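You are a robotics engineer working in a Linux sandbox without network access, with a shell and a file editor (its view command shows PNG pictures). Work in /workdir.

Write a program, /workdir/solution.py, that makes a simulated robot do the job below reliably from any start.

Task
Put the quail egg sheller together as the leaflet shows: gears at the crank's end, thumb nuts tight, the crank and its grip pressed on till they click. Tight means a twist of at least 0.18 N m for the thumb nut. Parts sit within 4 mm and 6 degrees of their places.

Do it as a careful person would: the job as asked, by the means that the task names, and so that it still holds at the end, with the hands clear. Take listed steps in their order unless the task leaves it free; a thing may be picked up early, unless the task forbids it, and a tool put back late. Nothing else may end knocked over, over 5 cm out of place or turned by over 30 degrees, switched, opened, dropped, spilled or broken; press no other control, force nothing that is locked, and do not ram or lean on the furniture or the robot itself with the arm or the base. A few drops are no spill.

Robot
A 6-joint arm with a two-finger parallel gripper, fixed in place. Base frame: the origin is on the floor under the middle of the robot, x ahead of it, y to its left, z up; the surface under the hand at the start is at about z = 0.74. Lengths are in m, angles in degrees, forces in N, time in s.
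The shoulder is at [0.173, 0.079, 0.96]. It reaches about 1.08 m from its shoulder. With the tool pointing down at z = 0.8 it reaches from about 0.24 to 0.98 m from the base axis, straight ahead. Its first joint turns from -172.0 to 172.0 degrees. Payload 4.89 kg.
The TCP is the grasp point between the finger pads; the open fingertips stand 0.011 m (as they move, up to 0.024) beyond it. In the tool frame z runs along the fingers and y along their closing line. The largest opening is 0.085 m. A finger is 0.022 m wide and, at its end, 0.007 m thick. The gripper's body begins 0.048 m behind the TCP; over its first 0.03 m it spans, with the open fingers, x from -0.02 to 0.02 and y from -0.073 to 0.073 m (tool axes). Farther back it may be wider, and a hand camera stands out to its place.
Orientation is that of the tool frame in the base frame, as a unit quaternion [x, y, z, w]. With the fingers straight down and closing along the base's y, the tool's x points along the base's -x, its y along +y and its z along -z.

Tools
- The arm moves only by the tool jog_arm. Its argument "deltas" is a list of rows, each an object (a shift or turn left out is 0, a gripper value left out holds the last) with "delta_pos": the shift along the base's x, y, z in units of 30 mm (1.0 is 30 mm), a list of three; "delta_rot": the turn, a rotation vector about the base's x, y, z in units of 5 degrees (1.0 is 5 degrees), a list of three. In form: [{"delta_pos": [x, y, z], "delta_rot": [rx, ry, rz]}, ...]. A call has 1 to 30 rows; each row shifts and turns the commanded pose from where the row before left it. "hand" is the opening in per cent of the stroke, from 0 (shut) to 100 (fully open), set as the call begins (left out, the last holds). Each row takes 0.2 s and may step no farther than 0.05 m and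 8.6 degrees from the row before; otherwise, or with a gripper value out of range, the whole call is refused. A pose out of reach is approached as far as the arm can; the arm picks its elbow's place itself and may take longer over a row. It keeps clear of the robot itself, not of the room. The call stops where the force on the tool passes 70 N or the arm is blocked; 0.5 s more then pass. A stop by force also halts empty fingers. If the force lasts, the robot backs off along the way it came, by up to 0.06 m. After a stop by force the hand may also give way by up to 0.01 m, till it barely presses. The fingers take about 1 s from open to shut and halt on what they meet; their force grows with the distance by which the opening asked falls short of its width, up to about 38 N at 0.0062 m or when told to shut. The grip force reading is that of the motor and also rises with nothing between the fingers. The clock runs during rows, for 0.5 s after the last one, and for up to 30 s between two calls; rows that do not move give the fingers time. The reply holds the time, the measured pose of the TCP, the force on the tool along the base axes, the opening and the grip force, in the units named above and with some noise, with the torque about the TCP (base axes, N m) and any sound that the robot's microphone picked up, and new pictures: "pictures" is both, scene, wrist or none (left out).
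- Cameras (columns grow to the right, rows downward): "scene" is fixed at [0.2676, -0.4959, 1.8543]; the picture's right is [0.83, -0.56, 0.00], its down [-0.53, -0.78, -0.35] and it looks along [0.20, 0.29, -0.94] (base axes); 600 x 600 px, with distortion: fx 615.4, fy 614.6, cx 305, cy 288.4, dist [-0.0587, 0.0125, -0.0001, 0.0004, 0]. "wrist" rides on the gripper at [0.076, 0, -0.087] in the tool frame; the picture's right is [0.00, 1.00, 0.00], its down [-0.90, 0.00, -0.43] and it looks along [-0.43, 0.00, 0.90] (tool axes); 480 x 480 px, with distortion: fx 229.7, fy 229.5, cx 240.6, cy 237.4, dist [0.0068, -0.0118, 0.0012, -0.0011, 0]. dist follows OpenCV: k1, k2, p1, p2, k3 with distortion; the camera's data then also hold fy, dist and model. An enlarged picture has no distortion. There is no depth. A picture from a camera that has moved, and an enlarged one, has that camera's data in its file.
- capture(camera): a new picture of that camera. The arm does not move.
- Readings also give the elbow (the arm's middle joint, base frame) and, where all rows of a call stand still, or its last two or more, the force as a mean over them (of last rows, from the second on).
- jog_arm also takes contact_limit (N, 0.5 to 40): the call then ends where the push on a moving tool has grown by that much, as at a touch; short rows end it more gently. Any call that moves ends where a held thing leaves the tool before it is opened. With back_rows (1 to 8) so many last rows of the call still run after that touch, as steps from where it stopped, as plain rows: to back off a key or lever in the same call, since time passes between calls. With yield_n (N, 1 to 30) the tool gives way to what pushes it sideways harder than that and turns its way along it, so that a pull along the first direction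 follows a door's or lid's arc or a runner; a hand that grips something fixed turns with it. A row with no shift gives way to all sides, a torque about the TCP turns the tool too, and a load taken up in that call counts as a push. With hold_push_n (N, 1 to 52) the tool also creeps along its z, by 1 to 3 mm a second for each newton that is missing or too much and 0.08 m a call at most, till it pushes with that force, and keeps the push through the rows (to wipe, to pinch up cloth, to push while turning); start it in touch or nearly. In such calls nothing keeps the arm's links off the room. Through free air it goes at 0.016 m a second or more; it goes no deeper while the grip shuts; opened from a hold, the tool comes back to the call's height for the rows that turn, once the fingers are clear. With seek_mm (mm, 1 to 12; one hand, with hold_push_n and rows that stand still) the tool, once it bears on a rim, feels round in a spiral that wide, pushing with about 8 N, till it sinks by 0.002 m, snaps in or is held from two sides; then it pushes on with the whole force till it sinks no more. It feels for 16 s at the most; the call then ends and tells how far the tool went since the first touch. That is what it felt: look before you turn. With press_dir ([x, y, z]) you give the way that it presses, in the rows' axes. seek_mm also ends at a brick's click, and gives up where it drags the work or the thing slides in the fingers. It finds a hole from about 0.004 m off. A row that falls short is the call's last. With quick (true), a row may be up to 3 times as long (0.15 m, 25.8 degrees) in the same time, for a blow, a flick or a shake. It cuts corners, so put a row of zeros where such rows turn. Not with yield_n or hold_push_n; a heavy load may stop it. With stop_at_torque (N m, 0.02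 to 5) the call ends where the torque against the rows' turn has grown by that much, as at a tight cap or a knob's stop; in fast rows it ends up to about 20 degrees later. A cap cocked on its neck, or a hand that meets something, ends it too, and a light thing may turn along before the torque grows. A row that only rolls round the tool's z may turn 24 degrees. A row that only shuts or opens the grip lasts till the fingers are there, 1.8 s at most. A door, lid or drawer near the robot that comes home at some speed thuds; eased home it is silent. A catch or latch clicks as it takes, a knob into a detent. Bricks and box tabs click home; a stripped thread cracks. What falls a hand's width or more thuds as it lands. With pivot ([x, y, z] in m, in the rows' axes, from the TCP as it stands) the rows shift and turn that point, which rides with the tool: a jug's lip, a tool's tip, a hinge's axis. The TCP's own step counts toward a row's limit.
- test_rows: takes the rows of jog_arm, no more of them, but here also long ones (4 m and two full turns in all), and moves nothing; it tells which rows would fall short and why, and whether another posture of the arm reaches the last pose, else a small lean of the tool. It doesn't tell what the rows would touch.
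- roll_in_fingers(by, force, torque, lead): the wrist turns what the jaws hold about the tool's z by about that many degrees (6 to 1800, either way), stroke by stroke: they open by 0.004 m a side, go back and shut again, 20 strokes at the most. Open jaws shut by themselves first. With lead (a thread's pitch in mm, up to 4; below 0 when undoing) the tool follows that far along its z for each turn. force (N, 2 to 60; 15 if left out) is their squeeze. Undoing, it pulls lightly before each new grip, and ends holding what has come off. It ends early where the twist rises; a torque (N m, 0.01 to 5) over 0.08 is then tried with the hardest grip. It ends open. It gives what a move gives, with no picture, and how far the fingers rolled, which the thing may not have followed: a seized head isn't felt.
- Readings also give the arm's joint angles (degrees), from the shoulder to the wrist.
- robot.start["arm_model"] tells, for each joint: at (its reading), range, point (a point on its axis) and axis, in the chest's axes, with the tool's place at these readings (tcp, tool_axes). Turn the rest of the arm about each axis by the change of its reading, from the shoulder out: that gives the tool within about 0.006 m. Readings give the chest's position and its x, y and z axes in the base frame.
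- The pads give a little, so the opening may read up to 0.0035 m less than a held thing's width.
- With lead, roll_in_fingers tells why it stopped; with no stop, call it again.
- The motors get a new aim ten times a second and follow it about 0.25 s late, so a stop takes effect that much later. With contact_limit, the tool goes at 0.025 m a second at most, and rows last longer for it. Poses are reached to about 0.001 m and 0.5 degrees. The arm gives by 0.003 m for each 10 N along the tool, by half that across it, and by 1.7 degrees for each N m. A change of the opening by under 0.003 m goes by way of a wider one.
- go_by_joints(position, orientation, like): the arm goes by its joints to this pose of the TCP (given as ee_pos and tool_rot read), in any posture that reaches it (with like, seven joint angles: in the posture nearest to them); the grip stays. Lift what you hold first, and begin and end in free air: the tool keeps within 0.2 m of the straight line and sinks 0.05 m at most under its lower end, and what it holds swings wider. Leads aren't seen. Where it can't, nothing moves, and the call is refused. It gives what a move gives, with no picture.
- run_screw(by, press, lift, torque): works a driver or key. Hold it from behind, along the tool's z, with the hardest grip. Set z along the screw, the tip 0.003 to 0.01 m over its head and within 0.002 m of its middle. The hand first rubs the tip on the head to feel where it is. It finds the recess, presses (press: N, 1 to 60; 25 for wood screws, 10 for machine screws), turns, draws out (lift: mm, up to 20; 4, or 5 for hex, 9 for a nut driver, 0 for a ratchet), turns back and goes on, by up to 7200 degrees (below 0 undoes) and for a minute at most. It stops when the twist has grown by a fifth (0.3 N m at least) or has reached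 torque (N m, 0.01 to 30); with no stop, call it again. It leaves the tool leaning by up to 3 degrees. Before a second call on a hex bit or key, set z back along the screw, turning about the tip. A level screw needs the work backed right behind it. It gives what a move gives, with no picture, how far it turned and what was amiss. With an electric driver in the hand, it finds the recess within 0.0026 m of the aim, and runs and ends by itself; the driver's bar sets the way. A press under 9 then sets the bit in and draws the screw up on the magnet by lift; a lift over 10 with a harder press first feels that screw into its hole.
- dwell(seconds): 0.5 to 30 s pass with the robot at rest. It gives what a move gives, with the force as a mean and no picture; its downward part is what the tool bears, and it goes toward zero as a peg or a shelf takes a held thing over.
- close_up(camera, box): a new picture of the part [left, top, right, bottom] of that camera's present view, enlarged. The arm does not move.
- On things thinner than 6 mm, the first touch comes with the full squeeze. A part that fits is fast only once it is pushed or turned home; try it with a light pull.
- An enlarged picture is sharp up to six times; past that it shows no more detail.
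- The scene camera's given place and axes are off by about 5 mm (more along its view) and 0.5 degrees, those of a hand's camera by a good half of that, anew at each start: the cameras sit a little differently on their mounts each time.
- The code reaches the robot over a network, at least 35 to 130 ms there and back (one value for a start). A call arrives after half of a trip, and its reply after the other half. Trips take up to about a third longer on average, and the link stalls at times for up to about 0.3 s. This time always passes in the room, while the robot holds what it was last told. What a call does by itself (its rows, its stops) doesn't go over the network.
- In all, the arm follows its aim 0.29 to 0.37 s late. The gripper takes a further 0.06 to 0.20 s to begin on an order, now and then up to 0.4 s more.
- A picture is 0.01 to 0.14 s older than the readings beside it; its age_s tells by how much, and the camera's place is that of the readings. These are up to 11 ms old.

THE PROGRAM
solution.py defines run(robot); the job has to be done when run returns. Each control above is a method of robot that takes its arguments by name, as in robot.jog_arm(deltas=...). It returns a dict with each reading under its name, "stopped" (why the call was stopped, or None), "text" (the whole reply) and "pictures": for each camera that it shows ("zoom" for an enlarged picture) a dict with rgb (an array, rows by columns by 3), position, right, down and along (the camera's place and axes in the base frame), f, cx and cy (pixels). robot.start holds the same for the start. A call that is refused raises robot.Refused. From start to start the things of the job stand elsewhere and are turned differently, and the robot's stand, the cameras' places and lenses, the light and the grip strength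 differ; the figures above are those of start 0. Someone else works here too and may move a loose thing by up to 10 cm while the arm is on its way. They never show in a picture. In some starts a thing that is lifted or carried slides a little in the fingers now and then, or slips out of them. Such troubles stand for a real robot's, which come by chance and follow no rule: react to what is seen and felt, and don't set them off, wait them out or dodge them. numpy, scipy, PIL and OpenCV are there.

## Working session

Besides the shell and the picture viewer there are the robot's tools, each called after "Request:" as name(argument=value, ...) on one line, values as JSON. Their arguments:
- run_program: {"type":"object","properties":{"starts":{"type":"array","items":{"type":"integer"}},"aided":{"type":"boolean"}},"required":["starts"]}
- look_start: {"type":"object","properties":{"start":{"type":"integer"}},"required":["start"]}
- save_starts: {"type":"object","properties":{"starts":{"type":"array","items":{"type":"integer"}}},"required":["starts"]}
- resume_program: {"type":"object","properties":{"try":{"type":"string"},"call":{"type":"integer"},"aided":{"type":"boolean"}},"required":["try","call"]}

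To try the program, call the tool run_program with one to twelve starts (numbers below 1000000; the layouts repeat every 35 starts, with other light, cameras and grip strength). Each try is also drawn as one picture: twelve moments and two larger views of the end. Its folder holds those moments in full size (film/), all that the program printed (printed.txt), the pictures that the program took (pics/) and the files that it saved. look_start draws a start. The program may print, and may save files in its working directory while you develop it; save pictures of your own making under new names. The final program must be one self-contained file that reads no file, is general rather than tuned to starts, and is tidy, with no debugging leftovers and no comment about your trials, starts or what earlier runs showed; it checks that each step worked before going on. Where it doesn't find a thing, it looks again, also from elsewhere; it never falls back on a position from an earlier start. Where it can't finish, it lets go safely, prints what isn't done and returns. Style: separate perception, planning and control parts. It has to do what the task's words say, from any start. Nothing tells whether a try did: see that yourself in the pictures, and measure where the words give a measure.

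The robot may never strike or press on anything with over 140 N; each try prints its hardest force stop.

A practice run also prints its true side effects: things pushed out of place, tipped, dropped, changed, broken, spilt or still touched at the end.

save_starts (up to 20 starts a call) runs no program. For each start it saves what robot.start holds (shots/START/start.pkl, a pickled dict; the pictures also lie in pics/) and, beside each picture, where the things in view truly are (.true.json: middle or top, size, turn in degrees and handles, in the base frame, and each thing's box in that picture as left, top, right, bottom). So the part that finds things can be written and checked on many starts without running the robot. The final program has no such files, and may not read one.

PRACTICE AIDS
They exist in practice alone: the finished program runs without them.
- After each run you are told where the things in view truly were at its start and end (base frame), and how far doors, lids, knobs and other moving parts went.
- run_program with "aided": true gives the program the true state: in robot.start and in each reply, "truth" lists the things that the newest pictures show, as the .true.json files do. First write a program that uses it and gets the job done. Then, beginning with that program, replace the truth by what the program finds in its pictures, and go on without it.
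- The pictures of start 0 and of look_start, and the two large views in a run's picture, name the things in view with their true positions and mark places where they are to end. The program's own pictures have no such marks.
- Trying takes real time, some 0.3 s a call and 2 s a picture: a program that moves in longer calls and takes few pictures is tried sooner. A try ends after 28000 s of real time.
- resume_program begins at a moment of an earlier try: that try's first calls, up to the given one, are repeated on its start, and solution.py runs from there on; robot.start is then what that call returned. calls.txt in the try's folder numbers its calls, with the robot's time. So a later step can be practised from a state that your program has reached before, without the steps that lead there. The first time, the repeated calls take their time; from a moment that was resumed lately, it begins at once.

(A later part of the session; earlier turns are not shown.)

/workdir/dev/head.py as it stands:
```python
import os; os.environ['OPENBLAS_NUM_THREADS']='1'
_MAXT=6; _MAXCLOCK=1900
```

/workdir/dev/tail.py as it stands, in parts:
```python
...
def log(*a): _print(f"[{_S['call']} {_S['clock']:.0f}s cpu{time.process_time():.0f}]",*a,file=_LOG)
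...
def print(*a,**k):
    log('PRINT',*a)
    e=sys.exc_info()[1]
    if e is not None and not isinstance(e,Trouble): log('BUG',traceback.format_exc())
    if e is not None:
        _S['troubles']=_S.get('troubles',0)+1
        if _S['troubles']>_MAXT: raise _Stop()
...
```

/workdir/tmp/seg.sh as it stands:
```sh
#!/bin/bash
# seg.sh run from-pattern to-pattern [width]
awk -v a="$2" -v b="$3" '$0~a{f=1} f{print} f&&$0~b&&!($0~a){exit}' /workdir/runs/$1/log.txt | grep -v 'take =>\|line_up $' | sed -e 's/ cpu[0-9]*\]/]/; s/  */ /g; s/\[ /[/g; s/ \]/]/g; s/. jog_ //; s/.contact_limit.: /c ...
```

```bash
cd /workdir; cat > tmp/pr.sh <<'E'
#!/bin/bash
for d in /workdir/runs/$1_*; do echo "${d##*start}: $(grep 'PRINT\|END\|BUG' $d/log.txt | sed -e 's/^\[[0-9]* \([0-9]*\)s cpu[0-9]*\] /\1 /; s/PRINT //' | cut -c1-${2:-70} | awk '{k=$0; sub(/^[0-9]+ /,"",k); if(k==p){printf "+"} else {printf " | %s",$0}; p=k}')"; done
E
chmod +x tmp/pr.sh; tmp/pr.sh 014; tmp/seg.sh 014_start16 'lower => True nut' 'PRINT' 330 | head -30
```

```text
0:  | 481 cover: the cover has been moved | 825 first nut: it does not get tight++ | 1531 second nut: it does not get tight | 1564 second nut: it does not come up+ | 1586 dev stop | 1586 END cpu 99 wall 2888 MB 288
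1:  | 845 first nut: it does not get tight+ | 1042 first nut: it does not come up++++ | 1132 dev stop | 1132 END cpu 101 wall 1995 MB 286
12:  | 799 first nut: it does not get tight++ | 1493 second nut: it does not get tight | 1526 second nut: it does not come up++ | 1570 dev stop | 1570 END cpu 107 wall 2878 MB 294
13:  | 793 first nut: it does not get tight | 810 first nut: there is no way to take hold of it | 1148 first nut: it does not go in++ | 1901 dev stop | 1901 END cpu 124 wall 3364 MB 301
16:  | 802 first nut: it does not get tight | 835 first nut: it does not come up+++++ | 949 dev stop | 949 END cpu 88 wall 1664 MB 287
17:  | 798 first nut: it does not get tight++++++ | 1778 dev stop | 1778 END cpu 103 wall 3214 MB 285
2:  | 842 first nut: it does not get tight++++ | 1873 second nut: it does not get tight | 1900 dev stop | 1900 END cpu 111 wall 3331 MB 290
20:  | 875 first nut: it does not get tight+++++ | 1904 dev stop | 1904 END cpu 107 wall 3319 MB 293
21:  | 178 pan: it does not sit in its place | 562 cover: it has slipped out of the fingers | 916 first nut: it does not get tight++++ | 1557 dev stop | 1557 END cpu 103 wall 2954 MB 293
25:  | 788 first nut: it does not get tight | 820 first nut: it does not come up+++++ | 933 dev stop | 933 END cpu 87 wall 1729 MB 291
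27:  | 804 first nut: it does not get tight++++ | 1470 first nut: it does not come up+ | 1495 dev stop | 1495 END cpu 104 wall 2765 MB 288
34:  | 191 first roller: it has slipped out of the fingers | 511 second pane: it has slipped out of the fingers | 616 second pane: the fingers met something on the way to the stopper | 870 Stopped: the second pane could not be fitted. Not done: second pan | 870 END cpu 119 wall 1421 MB 302
[280 541s] lower => True nut calls 2 off [0.4 0.3 6.2]
[281 609s] . roll 0 {'by': 1800,'torque': 0.25,'lead': 1.0} -> [726.9 -289.1 872.1] F [0.1 -0.1 0.1] T [-0.01,0.05,0.0] gap 41.6 j150.1 fingers rolled: 1070.0 | strokes: 7
[282 674s] . roll 0 {'by': 1800,'torque': 0.25,'lead': 1.0} -> [726.8 -289.3 870.9] F [0. -0.1 0.1] T [-0.03,-0.01,-0.03] gap 41.0 j149.6 fingers rolled: 900.0 | strokes: 6
[283 710s] . roll 0 {'by': 1800,'torque': 0.25,'lead': 1.0} -> [727. -289.1 871.4] F [0.1 -0. 0.1] T [-0.01,0.04,0.01] gap 41.5 j-41.3 fingers rolled: 225.0 | strokes: 4 | stopped: the twist at the wrist rose to the torque asked for
[284 712s] 4 [0. 0. 0.] {'hand': 0.0} -> [726.9 -289.3 871.2] F [-0. 0.1 0.3] T [0.09,0.06,0.04] gap 27.6 j-41.4 
[285 714s] 30 [0. 0. 0.] {'stop_at_torque': 0.25} -> [726.8 -289.3 871.2] F [-0.6 1.6 2.1] T [0.02,0.0,-0.1] gap 27.6 j-40.8 row 4: the torque grew by the amount asked; the commanded pose is now the measured one
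[286 715s] 4 [0. 0. 0.] -> [726.9 -289.3 871.1] F [-0.2 0.1 0.3] T [-0.29,0.07,0.06] gap 27.6 j-41.1 
[286 715s] twist => 0.059
[287 728s] . roll 0 {'by': 1800,'torque': 0.25,'lead': 1.0} -> [726.7 -289.4 871.1] F [0.1 0. -0.1] T [0.01,-0.01,0.01] gap 42.0 j-39.3 fingers rolled: 0.0 | strokes: 2 | stopped: the twist at the wrist rose to the torque asked for
[288 730s] 4 [0. 0. 0.] {'hand': 0.0} -> [726.7 -289.4 871.2] F [-0.1 0.1 0.1] T [-0.03,0.11,0.04] gap 26.9 j-39.3 
[289 731s] 30 [0. 0. 0.] {'stop_at_torque': 0.25} -> [726.7 -289.3 871.2] F [2. -2. 0.3] T [0.17,-0.08,-0.12] gap 26.9 j-38.8 row 4: the torque grew by the amount asked; the commanded pose is now the measured one
[290 732s] 4 [0. 0. 0.] -> [726.7 -289.3 871.2] F [0.2 0.1 0.5] T [0.11,0.08,-0.04] gap 26.9 j-39.1 
[290 732s] twist => -0.041
[291 745s] . roll 0 {'by': 1800,'torque': 0.25,'lead': 1.0} -> [726.7 -289.1 871.2] F [0. -0. -0.1] T [-0.04,0.0,0.01] gap 40.8 j-36.9 fingers rolled: 0.0 | strokes: 2 | stopped: the twist at the wrist rose to the torque asked for
[292 747s] 4 [0. 0. 0.] {'hand': 0.0} -> [726.7 -289.1 871.2] F [-0.1 -0.1 0.2] T [-0.25,-0.02,-0.06] gap 26.6 j-36.9 
[293 748s] 30 [0. 0. 0.] {'stop_at_torque': 0.25} -> [726.7 -289.1 871.2] F [-0.1 -0.4 1.6] T [0.11,0.09,0.04] gap 26.6 j-35.9 row 4: the torque grew by the amount asked; the commanded pose is now the measured one
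[294 750s] 4 [0. 0. 0.] -> [726.7 -289.1 871.2] F [0.1 -0.2 0.5] T [0.23,0.0,-0.13] gap 26.6 j-35.9 
[294 750s] twist => -0.130
[295 762s] . roll 0 {'by': 1800,'torque': 0.25,'lead': 1.0} -> [726.7 -289. 871.2] F [0. 0.1 0.1] T [0.0,-0.02,-0.02] gap 40.9 j-33.8 fingers rolled: 0.0 | strokes: 2 | stopped: the twist at the wrist rose to the torque asked for
[296 764s] 4 [0. 0. 0.] {'hand': 0.0} -> [726.7 -289. 871.3] F [-0. -0.1 0.3] T [0.35,0.0,-0.14] gap 26.5 j-33.7 
[297 766s] 30 [0. 0. 0.] {'stop_at_torque': 0.25} -> [726.7 -289. 871.3] F [0.1 -0.6 -1.5] T [0.06,0.11,-0.12] gap 26.5 j-32.7 row 4: the torque grew by the amount asked; the commanded pose is now the measured one
[298 768s] 4 [0. 0. 0.] -> [726.7 -289. 871.3] F [0.2 0.1 0.6] T [0.22,-0.1,-0.1] gap 26.5 j-32.8 
[298 768s] twist => -0.099
[299 780s] . roll 0 {'by': 1800,'torque': 0.25,'lead': 1.0} -> [727. -289.2 871.4] F [0.1 0.1 -0.2] T [-0.04,0.01,-0.02] gap 40.8 j-31.6 fingers rolled: 0.0 | strokes: 2 | stopped: the twist at the wrist rose to the torque asked for
[300 782s] 4 [0. 0. 0.] {'hand': 0.0} -> [727. -289.2 871.4] F [-0.1 -0.1 0.5] T [-0.21,0.07,0.02] gap 26.6 j-31.6 
[301 783s] 30 [0. 0. 0.] {'stop_at_torque': 0.25} -> [727. -289.2 871.4] F [2.1 -1.5 0.6] T [0.17,-0.09,-0.07] gap 26.3 j-31.2 row 3: the torque grew by the amount asked; the commanded pose is now the measured one
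[302 785s] 4 [0. 0. 0.] -> [727. -289.2 871.4] F [-0.3 -0.2 0.5] T [0.17,-0.08,-0.06] gap 26.3 j-31.2 
[302 785s] twist => -0.058
[303 797s] . roll 0 {'by': 1800,'torque': 0.25,'lead': 1.0} -> [727.2 -289.3 871.4] F [0. -0. 0.] T [0.03,0.01,0.02] gap 40.9 j-29.6 fingers rolled: 0.0 | strokes: 2 | stopped: the twist at the wrist rose to the torque asked for
[304 799s] 4 [0. 0. 0.] {'hand': 0.0} -> [727.2 -289.3 871.4] F [-0.1 -0.1 0.4] T [0.27,-0.01,-0.04] gap 26.5 j-29.6 
```

```bash
cd /workdir; for s in 17 20 21; do grep 'study.*nut' runs/014_start$s/log.txt | sed 's/.*tilt/tilt/' | tr '\n' ';'; echo; done; grep -h 'fingers rolled' runs/014_start{0,1,2,12,17}/log.txt | grep -v 'rolled: 0.0' | sed 's/.*fingers rolled: //; s/ | strokes: /\//; s/ | stopped.*/!/' | tr '\n' ' '; echo; cat > tmp/st.py <<'E'
import glob,re,sys,numpy as np
np.set_printoptions(precision=1,suppress=True,linewidth=200)
L={};H={};S={}
v=lambda s:np.array(s.split(),float)
for f in sorted(glob.glob(f'/workdir/runs/{sys.argv[1]}_*/log.txt')):
    r=f.split('start')[1].split('/')[0]
    for l in open(f):
        if m:=re.search(r'lower => (\w+) (\w+) calls (\d+) off \[(.*?)\]',l): L.setdefault(m[2],[]).append(f"{v(m[4])[2]:.0f}"+(f"({r}:{m[3]}{'' if m[1]=='True' else 'F'})" if int(m[3])>5 or m[1]!='True' else ''))
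        if m:=re.search(r'look_at_held => (\w+) q(\S+) change \[(.*?)\] r\[(.*?)\](?: true-est \[(.*?)\])?',l):
            if np.abs(v(m[3])).max()>2 or np.abs(v(m[4])).max()>2.5 or m[5] and np.abs(v(m[5])).max()>2 or float(m[2])<0.5: H.setdefault(r,[]).append(f"{m[1]} q{m[2]} {v(m[3]).round().astype(int)} r{v(m[4]).round().astype(int)}"+(f" e{np.linalg.norm(v(m[5])):.1f}" if m[5] else ''))
        if m:=re.search(r'sits => (\w+) (?:\w+ )?(\w+) q(\S+) off \[(.*?)\] r\[(.*?)\]',l): S.setdefault(m[2],[]).append((float(m[3]),np.linalg.norm(v(m[4])),np.linalg.norm(v(m[5]))))
for k,x in L.items(): s=np.array(S.get(k,[[0,0,0]])); print(k,' '.join(x),f'| q>{s[:,0].min():.2f} d<{s[:,1].max():.1f} a<{s[:,2].max():.1f}')
for k,x in H.items(): print(k,re.sub(' +',' ','; '.join(x)).replace('[ ','['))
E
python tmp/st.py 014
```

```text
tilt 0 yaw 68.0;tilt 0 yaw -48.0;tilt 0 yaw -54.0;tilt 0 yaw -54.0;tilt 0 yaw -56.0;tilt 0 yaw -58.0;tilt 0 yaw -58.0;
tilt 0 yaw 95.0;tilt 0 yaw 71.0;tilt 0 yaw 68.0;tilt 0 yaw 65.0;tilt 0 yaw 62.0;tilt 0 yaw 60.0;tilt 0 yaw 59.0;
tilt 0 yaw 154.0;tilt 0 yaw 119.0;tilt 0 yaw 116.0;tilt 0 yaw 114.0;tilt 0 yaw 112.0;
1070.0/7 900.0/6 201.0/4! 20.0/2! 1060.0/7 900.0/6 380.0/5! 1070.0/7 900.0/6 202.0/4! 8.0/2! 1070.0/7 900.0/6 201.0/4! 18.0/2! 27.0/2! 1070.0/7 900.0/6 206.0/4! 1070.0/7 900.0/6 202.0/4! 61.0/3! 1070.0/7 900.0/6 202.0/4! 1060.0/7 900.0/6 281.0/4! 20.0/2! 1.0/2! 21.0/2! 1.0/2! 1.0/2! 80.0/3! 14.0/2! 1.0/2! 28.0/2! 1.0/2! 80.0/3! 1.0/2! 1.0/2! 
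catcher 0 1 0 1 1 1 1 1 1 1 1 0 | q>0.83 d<1.7 a<0.1
pan 2(0:15) 1 0 0 0 1 1 5(20:31F) 0 1 1 0 0(27:6) 1 | q>0.60 d<5.3 a<2.4
roller 0 6(0:9) -0 6 8 8(12:6) 0 2 0 6 -0 8 1 6(2:11) 1 3(20:8) 0(21:14) 3(21:8) 0 6 2(27:11) 3 5(34:18) 7(34:6) | q>0.55 d<2.0 a<0.4
spiral 1 1 1(12:6) 0 5 1 1 1 0 5 0 6 | q>0.58 d<1.1 a<0.2
pane 6 9 12(1:9) 6 6 -0 44(13:11) 13 6 2(16:9) 6 14(17:8) 9(2:9) 0 6 23(20:6) 3 12 0(25:6) 6 12 17 17 | q>0.48 d<1.6 a<0.5
cover 0 1 0 1(13:9) 1 1 0 0 1 1 1(27:10) | q>0.69 d<1.5 a<0.3
nut 7 6 -0 6(1:8) 1 6 6 6 18(13:41F) 18(13:41F) 18(13:41F) 18(13:41F) 1 18(13:41F) 18(13:41F) 17(13:41F) 17(13:41F) 1 18(13:41F) 18(13:41F) 18(13:41F) 17(13:43F) 0 17(13:41F) 6 6 1 6 6 7 7 6 6(27:8) | q>0.77 d<1.4 a<0.1
stopper -0 -0 0 0 0 0 0 -0 | q>0.00 d<0.0 a<0.0
12 catcher q0.59 [0 -1 -1] r[3 0 0] e1.2; cover q0.82 [0 0 4] r[0 4 0] e0.9
20 pan q0.74 [0 0 6] r[2 0 0] e1.7
21 pan q0.70 [0 0 12] r[3 -2 0] e5.7; pan q0.73 [0 0 3] r[0 1 0] e2.6
27 pane q0.84 [0 -1 0] r[0 0 0] e4.9
34 pan q0.74 [0 -1 2] r[2 0 0] e1.0; pane q0.89 [1 0 0] r[0 0 0] e4.0
```

```bash
cd /workdir; f(){ grep -B$3 -A$4 -m$5 "$2" runs/014_start$1/log.txt | sed -e 's/ cpu[0-9]*\]/]/; s/  */ /g; s/\[ /[/g; s/ \]/]/g; s/. jog_ //; s/.contact_limit.: /cl/; s/, /,/g; s/ T \[[^]]*\]//' | grep -v "100.0}" | cut -c1-190; echo; }; f 34 'slipped' 4 14 2;  f 21 'slipped' 3 16 1; f 21 'does not sit' 16 10 1; f 0 'been moved' 4 0 1; f 13 'no way' 3 0 1
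```

```text
[92 184s] 10 [2.3 0.1 -23.5] {cl5} -> [468.2 79.2 789.8] F [0.2 -0.5 0.2] gap 40.3 j-98.2 
[93 186s] 1 [0. 0. 0.] {'hand': 0.0} -> [468.3 79.2 789.9] F [0.2 0. 0.1] gap 22.1 j-98.2 
[94 188s] 5 [0. 0. 20.] {cl9} -> [468.7 80.5 810.] F [-0.2 -0.2 -1.] gap 22.1 j-97.9 
[95 191s] 28 [82.3 -320.4 118.] -> [499.3 -42.7 853.] F [0.2 -0.6 0.2] gap 0.0 j-45.1 row 14: the held thing left the tool; the commanded pose is now the measured one
[95 191s] PRINT first roller: it has slipped out of the fingers
[97 193s] take => view 38
[99 195s] take => view 39
[101 198s] take => view 40
[101 198s] examine 130 roller q0.06 c[503.7 -40.9 783.1] yaw 23.4 up[-3.7 5.6 56.9] true-est [-15.7 54.9 4.9] tilt 29 yaw -127.0
[101 198s] study => False roller q0.00 c[501.5 -42.2 795.2] yaw -159.0 up[-3.5 1.1 57.2] true-est [-13.5 56.2 -7.2] tilt 29 yaw -127.0
[103 202s] take => view 41
[104 202s] take => view 42
[106 205s] take => view 43
[107 205s] take => view 44
--
[273 501s] 10 [-0.6 0.1 -24.] {cl5} -> [725. 78.9 846.8] F [-0.6 1. 0.2] gap 21.6 j-95.0 
[274 502s] 1 [0. 0. 0.] {'hand': 0.0} -> [724.9 78.9 846.8] F [0.1 0.1 -0.2] gap 2.9 j-95.1 
[275 504s] 5 [0. 0. 20.] {cl9} -> [724.9 78.6 867.6] F [-0.2 0.5 -0.2] gap 2.9 j-95.1 
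[276 511s] 28 [-168.5 -268.2 122.5] -> [558. -187.8 989.1] F [-0.3 1.2 -0.7] gap 0.0 j55.8 heard: thud | row 28: the held thing left the tool; the commanded pose is now the measured one
[276 511s] PRINT second pane: it has slipped out of the fingers
[278 513s] take => view 98
[280 515s] take => view 99
[282 517s] take => view 100
[282 517s] examine 130 pane q0.64 c[529.8 -185.7 741.5] yaw 85.8 up[-0. 57.3 -0.] true-est [0.2 -0.3 -0.5] tilt 90 yaw 86.0
[284 520s] take => view 101
[286 522s] take => view 102
[288 524s] take => view 103
[288 524s] study => True pane q0.66 c[530.1 -186. 741.6] yaw 85.9 up[-0. 57.3 -0.] true-est [-0.1 -0. -0.6] tilt 90 yaw 86.0

[295 558s] 1 [0. 0. 0.] {'hand': 0.0} -> [790.3 -442.8 783.2] F [-0.1 0.2 -0.] gap 16.0 j49.8 
[296 560s] 5 [0. 0. 20.] {cl9} -> [790.5 -442.7 804.8] F [0. 0.4 -0.9] gap 16.0 j49.8 
[297 562s] 10 [61.6 202. 126.8] -> [846.3 -255.2 922.7] F [-0.2 -0.6 0.1] gap 0.0 j63.9 row 10: the held thing left the tool; the commanded pose is now the measured one
[297 562s] PRINT cover: it has slipped out of the fingers
[299 565s] take => view 105
[301 567s] take => view 106
[303 569s] take => view 107
[303 569s] examine 130 cover q0.30 c[745.6 -423.2 761.8] yaw 105.6 up[-0. -0. 57.3] true-est [7.4 -26.8 3.2] tilt 1 yaw -74.0
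[305 575s] take => view 108
[307 577s] take => view 109
[309 579s] take => view 110
[309 579s] study => True cover q0.76 c[753.4 -449.7 764.2] yaw -74.5 up[-1. 0.4 57.3] true-est [-0.4 -0.3 0.8] tilt 1 yaw -74.0
[309 579s] to_seat => width 16 gcost 0.0 [748.1 -416.3 784.4] lean[1.1 -0.1] yaw 106 open 34 rise 0 cost 1.7 -> [743.3 -181.8 866.1] lean[-0. -0.] yaw 88 open 28 rise 0 cost 1.8
[310 588s] 30 [-37.9 4.8 -160.5] {'hand': 40.0} -> [748.8 -417.7 826.7] F [-0.2 0.1 0.6] gap 34.3 j-146.9 

[80 155s] look_at_held => pan q0.70 change [0. -0.2 12.4] r[3.3 -1.7 -0.1] true-est [2. -0.3 5.3] tilt 4 yaw 89.0
[80 155s] line_up => True seat change [0. -0.1 0.] r[-0. -0. 0.]
[80 155s] lower to [764.5 -209.4 800.2] ((81.3,4.5),-1.5,2.5)
[81 157s] 4 [-2.2 -1. 0.] {cl6} -> [766.1 -210.6 893.9] F [0.4 0.1 -0.9] gap 3.4 j63.8 
[82 164s] 30 [-0.5 0.3 -75.8] {cl2.2} -> [764.3 -209.3 818.4] F [-0.5 -0.6 -0.5] gap 3.4 j63.9 
[83 169s] 21 [0.1 -0. -19.4] {cl2.2} -> [766.2 -211.2 800.8] F [-0.7 0.4 -0.2] gap 3.4 j63.9 row 21: TOUCH
[83 169s] lower => True pan calls 3 off [1.7 -1.8 0.6]
[84 170s] 1 [0. 0. 0.] {'hand': 16.47} -> [765.3 -211.4 800.7] F [-0.1 -0.1 -0.1] gap 14.2 j63.3 
[85 172s] 7 [-1.7 -0.8 29.9] {cl10} -> [764.2 -210.5 830.1] F [-0.3 0.1 0.7] gap 14.2 j63.3 
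[87 174s] take => view 38
[89 176s] take => view 39
[91 178s] take => view 40
[91 178s] sits => False pan q0.69 off [1.2 2.2 4.7] r[2.4 -0.1 -0.2] true-est [0.6 -1.1 -0.6] tilt 7 yaw 88.0
[91 178s] PRINT pan: it does not sit in its place
[93 180s] take => view 41
[95 182s] take => view 42
[97 184s] take => view 43
[97 184s] study => True pan q0.66 c[740.2 -206.9 766.8] yaw 88.0 up[-0.2 -2.1 57.3] true-est [0.8 -1.1 -0.8] tilt 7 yaw 88.0
[97 184s] to_seat => width 58 gcost 0.0 [739.6 -206.8 783.3] lean[-0.3 -2.1] yaw -92 open 76 rise 0 cost 1.5 -> [738.6 -205.7 778.4] lean[-0. -0.] yaw -92 open 70 rise 0 cost 2.4
[98 187s] 5 [-36.5 4.3 -150.] {'hand': 89.41} -> [737.5 -208.2 826.3] F [0.2 0.6 0.1] gap 76.1 j63.7 
[99 187s] take => view 44

[256 474s] study => True cover q0.76 c[634.8 -475.3 762.1] yaw -89.9 up[0. -0. 57.3] true-est [0.2 0.3 -0.1] tilt 0 yaw -90.0
[256 474s] to_seat => width 16 gcost 0.0 [638.7 -441.3 781.7] lean[-0. 0.] yaw -90 open 34 rise 0 cost 1.5 -> [557.3 -171.7 866.8] lean[-0. 0.] yaw -137 open 28 rise 0 cost 1.9
[257 481s] 22 [-45.9 66.8 -159.6] {'hand': 40.0} -> [638.9 -441.7 823.7] F [-0.6 0.5 0.4] gap 33.8 j42.0 
[258 481s] take => view 88
[258 481s] PRINT cover: the cover has been moved

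[331 810s] study => True nut q0.66 c[825.1 -353.7 774.2] yaw 121.7 up[53.7 -11.3 -16.4] true-est [-117.1 -27.3 73.8] tilt 0 yaw -59.0
[331 810s] to_seat => None
[331 810s] to_free_place => None
[331 810s] PRINT first nut: there is no way to take hold of it
```

```bash
cd /workdir && wc -l src/*.py dev/*.py && cat build.sh && cat src/h_arm.py
```

```text
   199 src/a_geometry.py
   161 src/b_shapes.py
    93 src/b_tkinds.py
   209 src/c_view.py
   304 src/d_search.py
    67 src/e_eye.py
   172 src/f_kin.py
   268 src/g_grasp.py
   284 src/h_arm.py
   321 src/i_job.py
    37 dev/ba.py
    38 dev/base0.py
     2 dev/head.py
    71 dev/lib.py
    48 dev/mock.py
     9 dev/mz.py
    36 dev/ortho.py
    86 dev/tail.py
     7 dev/truth.py
    16 dev/x0.py
  2428 total
#!/bin/bash
cd /workdir
if [ "$1" = final ]; then cat src/*.py > solution.py; else cat dev/head.py src/*.py dev/tail.py $1 > solution.py; fi
python -m py_compile solution.py && rm -rf __pycache__ && wc -l solution.py


# ==================================================================================================
# Control: the arm, and the hand with what it holds
# ==================================================================================================

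class Trouble(Exception):
    """Something did not go as planned; the step can be tried again."""


class Arm:
    """Moves the arm and the fingers, and keeps their latest readings."""

    def __init__(self, robot, kinematics):
        self.robot, self.kinematics = robot, kinematics
        self._read(robot.start)
        self.aim = self.pose        # the commanded pose, from which the next row goes on
        self.held_gap = None        # the opening at which the fingers shut on what they hold

    def _read(self, reply):
        self.pose = shift(*1000 * np.array(reply["ee_pos"]))
        self.pose[:3, :3] = Rotation.from_quat(reply["tool_rot"]).as_matrix()
        self.gap = 1000 * reply["finger_gap"]
        self.force = np.array(reply.get("mean force", reply["contact_force"]))
        self.torque = np.array(reply["torque"])
        self.joints = np.array(reply["joint angles"])[self.kinematics.moving]
        self.heard = str(reply.get("heard", ""))

    def _call(self, control, **arguments):
        try:
            reply = control(**arguments)
        except self.robot.Refused as refusal:
            raise Trouble(f"the robot refused a move ({refusal})") from refusal
        self._read(reply)
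        return reply["stopped"] or ""

    def _unloaded(self):
        """Where the tool would be if nothing pushed on it."""
        along = self.pose[:3, 2]
        return shift(*-0.15 * (self.force + (self.force @ along) * along)) @ self.pose

    def _aim_after(self, path, stopped, options):
        """The commanded pose after a call, from the rows and the readings together."""
        if "force on the tool changed" in stopped:
            return nearest_on(path, self.pose[:3, 3])
        astray = length(self._unloaded()[:3, 3] - path[-1][:3, 3]) > 4 or turned(self.pose, path[-1]) > 2
        if stopped or astray or "hold_push_n" in options:
            return self._unloaded()
        slow = "contact_limit" in options or length(path[-1][:3, 3] - path[0][:3, 3]) < 10
        return blend(path[-1], self.pose, 0.0 if length(self.force + Z) > 2.5 else 0.3 if slow else 0.08)

    def follow(self, poses, opening=None, **options):
        """Goes through the poses, a row for each; gives why it was stopped, if it was."""
        if opening is not None:
            options["hand"], self.held_gap = float(np.clip(100 * opening / FULL_GAP, 0, 100)), None
        for first in range(0, len(poses), 30):
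            path = [self.aim, *poses[first:first + 30]]
            rows = [{"delta_pos": ((there[:3, 3] - here[:3, 3]) / 30).tolist(),
                     "delta_rot": (rotation_vector(there @ inverse(here)) / 5).tolist()}
                    for here, there in zip(path, path[1:])]
            stopped = self._call(self.robot.jog_arm, deltas=rows, **options)
            self.aim = self._aim_after(path, stopped, options)
            if self.held_gap and self.gap < max(self.held_gap - 12, 0.4 * self.held_gap):
                self.held_gap = None
                raise Trouble("it has slipped out of the fingers")
            if stopped:
                return stopped
        return ""

    def line(self, goal, step=45.0, **options):
        return self.follow(straight(self.aim, goal, step), **options)

    def rest(self, rows, **options):
        return self.follow([self.aim] * rows, **options)

    def travel(self, goal, body, terrain, opening=None):
        """Goes to a pose over whatever stands between; the body is what rides with the tool."""
        joints = self.kinematics.posture(goal)
        if joints is None:
            raise Trouble("a pose is out of the arm's reach")
        for _ in range(2):
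            change = joints - self.joints
            stopped = self.follow(route(self.aim, goal, change[0] - change[-1], body, terrain, 22) + [goal], opening)
            if length(goal[:3, 3] - self.pose[:3, 3]) < 6 and turned(goal, self.pose) < 3:
                return
            if "force" in stopped or "blocked" in stopped:
                break
        raise Trouble(f"the arm did not arrive ({stopped})")

    def press(self, force, **options):
        """Pushes down with a force for a moment; gives whether a click was heard."""
        self.rest(8, hold_push_n=force, **options)
        return "snap" in self.heard or "click" in self.heard

    def ease_off(self):
        for _ in range(3):
            if length(self.force) > 3.5:
                self.follow([self.pose] * 3)

    def roll(self, angle, **options):
        """Turns what the fingers hold, stroke by stroke, and ends open; gives why it stopped, if it did."""
        stopped = self._call(self.robot.roll_in_fingers, by=angle, **options)
        self.aim, self.held_gap = self.pose, None
        return stopped

    def twist(self, torque):
        """Shuts the fingers and turns them clockwise till about this torque opposes it; gives the torque felt."""
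        if self.joints[-1] > self.kinematics.limits[-1, 1] - 40:
            self.line(self.aim @ turn(Z * -40))
        self.rest(4, opening=0)
        self.follow([self.aim @ turn(Z * 0.5 * row) for row in range(1, 31)], stop_at_torque=torque)
        self.rest(4)
        return -self.torque @ self.pose[:3, 2]


class Hand:
    """The arm with its camera and whatever it holds, moving among the known things."""

    def __init__(self, robot):
        kinematics = Kinematics(robot.start)
        self.arm, self.eye, self.world = Arm(robot, kinematics), Eye(robot), World()
        self.planner = Planner(kinematics, self.world, self.eye)
        self.hold = None        # the held part's pose in the tool frame
        self.taken = None       # the reach by which it was taken up

    @property
    def grasp(self):
        return Grasp(inverse(self.hold), self.taken.grasp.width)

    def body(self):
        """Points of the hand and the held part, in the tool frame."""
        held = self.world.held
        if held is None:
            return np.concatenate([hand_points(FULL_GAP), hand_points(45), hand_points(10)])
        return np.concatenate([hand_points(round(self.arm.gap)), apply(self.hold, held.kind.shape.points[:400])])

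    def screens(self, with_part=True):
        """What stands in the camera's view, in the tool frame."""
        held = self.world.held if with_part else None
        return [hand_triangles(self.arm.gap)] + ([apply(self.hold, held.kind.shape.triangles)] if held else [])

    def go(self, goal, opening=None):
        """Travels to a pose; the fingers open wider only once they are above everything."""
        arm, terrain = self.arm, self.planner.terrain()
        sunk = -terrain.headroom(apply(arm.aim, self.body()))
        if opening is not None and opening > arm.gap + 3 and sunk > 0:
            arm.line(shift(z=sunk) @ arm.aim, 20)
        arm.travel(goal, self.body(), terrain, opening)

    def shoot(self, points, margin, with_part=True):
        tool = self.arm.pose
        return self.eye.shoot(tool, [apply(tool, screen) for screen in self.screens(with_part)], points[:300], margin)

    def visit(self, poses, points, margin, opening=None):
        """Pictures of some points from these poses, the nearest first."""
        views, poses = [], list(poses)
        if not poses:
            raise Trouble("there is no place in reach to look from")
        while poses:
            poses.sort(key=lambda pose: length(pose[:3, 3] - self.arm.pose[:3, 3]) + 4 * turned(pose, self.arm.pose))
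            self.go(poses.pop(0), opening)
            views.append(self.shoot(points, margin))
        return views

    def look_round(self, thing, margin):
        """Pictures of a thing, and of a margin round it, from three sides."""
        poses = self.planner.viewpoints(thing, lean_and_yaw(self.arm.pose)[1], max(margin - 60, 0))
        return self.visit(poses, thing.points, margin, FULL_GAP)

    def take(self, thing, reach):
        """Grasps a thing, after a last look at it from just above."""
        arm, kind = self.arm, thing.kind
        self.go(reach.tool @ shift(z=-42), reach.opening)
        view, screens = self.shoot(thing.points, 10), screens_near(thing, self.world.without())
        pose = refine([view], kind.shape, reach.pose, screens, Doubt((1, 1, 0.1), (0.05, 0.05, 0.3)), (1, 0.5, 0.3))
        if quality([view], kind, pose, screens) < 0.5 * thing.quality or kind.apart(pose, reach.pose)[0] > 3:
            raise Trouble(f"the {kind.name} has been moved")
        tool = blend(reach.pose, pose, 0.5) @ reach.grasp.pose
        if not arm.line(tool @ shift(z=-24), 5, contact_limit=5):
            arm.line(tool, 2.5, contact_limit=5)
        if length(arm.pose[:3, 3] - tool[:3, 3]) > 3:
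            arm.line(arm.aim @ shift(z=-30), 10)
            self.world.stale = True
            raise Trouble(f"the fingers met something on the way to the {kind.name}")
        arm.rest(1, opening=0)
        self.world.held, self.taken, self.hold = thing, reach, inverse(reach.grasp.pose)
        self.hold[[0, 2], 3] += (inverse(arm.pose) @ tool)[[0, 2], 3]
        if not max(reach.grasp.width - 5, 0.3 * reach.grasp.width) < arm.gap < reach.grasp.width + 4:
            self.release(reach.opening)
            raise Trouble(f"the fingers did not close on the {kind.name}")
        arm.held_gap = arm.gap

    def lift(self):
        """Draws the held part straight up, out of whatever is round it; lets go of it if it is stuck."""
        arm, start = self.arm, self.arm.aim
        sunk = -self.planner.terrain(0, 0).headroom(apply(start @ self.hold, self.world.held.kind.shape.points))
        if arm.line(shift(z=max(sunk + 8, 20)) @ start, 4.5, contact_limit=9):
            arm.line(start, 2, contact_limit=15)
            self.release(self.taken.opening)
            raise Trouble("it does not come up")

    def look_at_held(self):
        """Measures how the held part lies in the fingers; gives the view, which also shows what is under it."""
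        arm, held = self.arm, self.world.held
        points = apply(arm.pose @ self.hold, held.kind.shape.points[:150])
        view = self.shoot(np.concatenate([points, points - 45 * Z]), 25, False)
        seen = in_fingers(view, held.kind, arm.pose @ self.hold, arm.pose @ shift(z=fingertip(arm.gap) - 6))
        if seen.quality < 0.25:
            raise Trouble("it is not in the fingers as it was")
        held.pose, held.quality, self.hold = seen.pose, seen.quality, inverse(arm.pose) @ seen.pose
        view.screens.append(held.triangles)
        return view

    def lower(self, tool, gates, floor, guided):
        """Lowers the held part towards a tool pose, feeling for the gates; gives whether it got to where it is guided."""
        arm, kind = self.arm, self.world.held.kind
        limit, pace, probe = (2.2, 0.6, 0.8) if kind.long and kind.axis is not Z else (4, 1, 1.2)
        nudge, pull, tried, depths = np.zeros(3), np.zeros(3), [], []

        def sink():
            top, aim = arm.aim[2, 3] - tool[2, 3], shift(*nudge) @ tool
            heights = descent(top, floor, (*gates, 0), pace, 12 if kind.thin else 2)
            return arm.follow([shift(z=height) @ aim for height in heights], contact_limit=limit)

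        def back_off():
            raised = shift(z=2.5) @ arm.aim
            arm.follow([raised, shift(*nudge[:2], raised[2, 3] - tool[2, 3]) @ tool])

        above = shift(z=arm.aim[2, 3] - tool[2, 3]) @ tool
        arm.follow(straight(arm.aim, above, 5) + [above] * 3, contact_limit=6)
        weight = arm.force
        for _ in range(24):
            if not sink() or arm.pose[2, 3] - tool[2, 3] < guided:
                return True
            arm.follow([shift(z=-probe) @ arm.aim] * 4)
            felt, height = arm.force - weight, arm.pose[2, 3] - tool[2, 3]
            if depths and height < min(depths) - 3:
                tried, depths = [], []
            if length(felt) < 0.7:
                continue
            tried, depths = tried + [nudge], depths + [height]
            if len(tried) > (7 if kind.long else 12):
                break
            pull = pull + np.clip(0.4 * felt, -1, 1) * (1, 1, 0)
            nudge = next_nudge(pull, tried)
            back_off()
        if tried:
            nudge = tried[np.argmin(depths)]
            back_off()
            sink()
        return arm.pose[2, 3] - tool[2, 3] < guided

    def release(self, opening):
        """Opens the fingers and draws them back along themselves."""
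        arm, thing = self.arm, self.world.held
        arm.ease_off()
        thing.pose, self.world.held = arm.pose @ self.hold, None
        arm.rest(1, opening=opening)
        arm.line(arm.aim @ shift(z=-30), 5, contact_limit=10)

    def put_down(self, reach):
        """Sets the held part down gently at a reach's pose."""
        self.go(shift(z=40) @ reach.pose @ self.grasp.pose)
        with contextlib.suppress(Trouble):
            self.look_at_held()
        self.lower(reach.pose @ self.grasp.pose, (20, 14, 7) if self.world.held.kind.long else (5,), -12, 3)
        self.release(reach.opening)

    def let_go(self):
        """Gets the hand empty without letting anything fall, and notes where a lost part may lie."""
        arm, thing = self.arm, self.world.held
        if thing and arm.held_gap:
            with contextlib.suppress(Trouble):
                self.lift()
                sites = self.planner.free_sites(thing, () if thing.kind.long else thing.kind.ups)
                self.put_down(next(filter(None, (site.best(self.grasp) for site in sites)), self.taken))
        if self.world.held and arm.held_gap:
            with contextlib.suppress(Trouble):
                arm.line(shift(z=self.world.table - arm.aim[2, 3]) @ arm.aim, 3, contact_limit=4)
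                self.release(arm.gap + 8)
        if self.world.held:
            thing.pose, thing.quality = arm.pose @ self.hold, 0.0
            thing.pose = shift(z=-max(self.planner.terrain(0, 0).headroom(thing.points), 0)) @ thing.pose
            self.world.held = None
```

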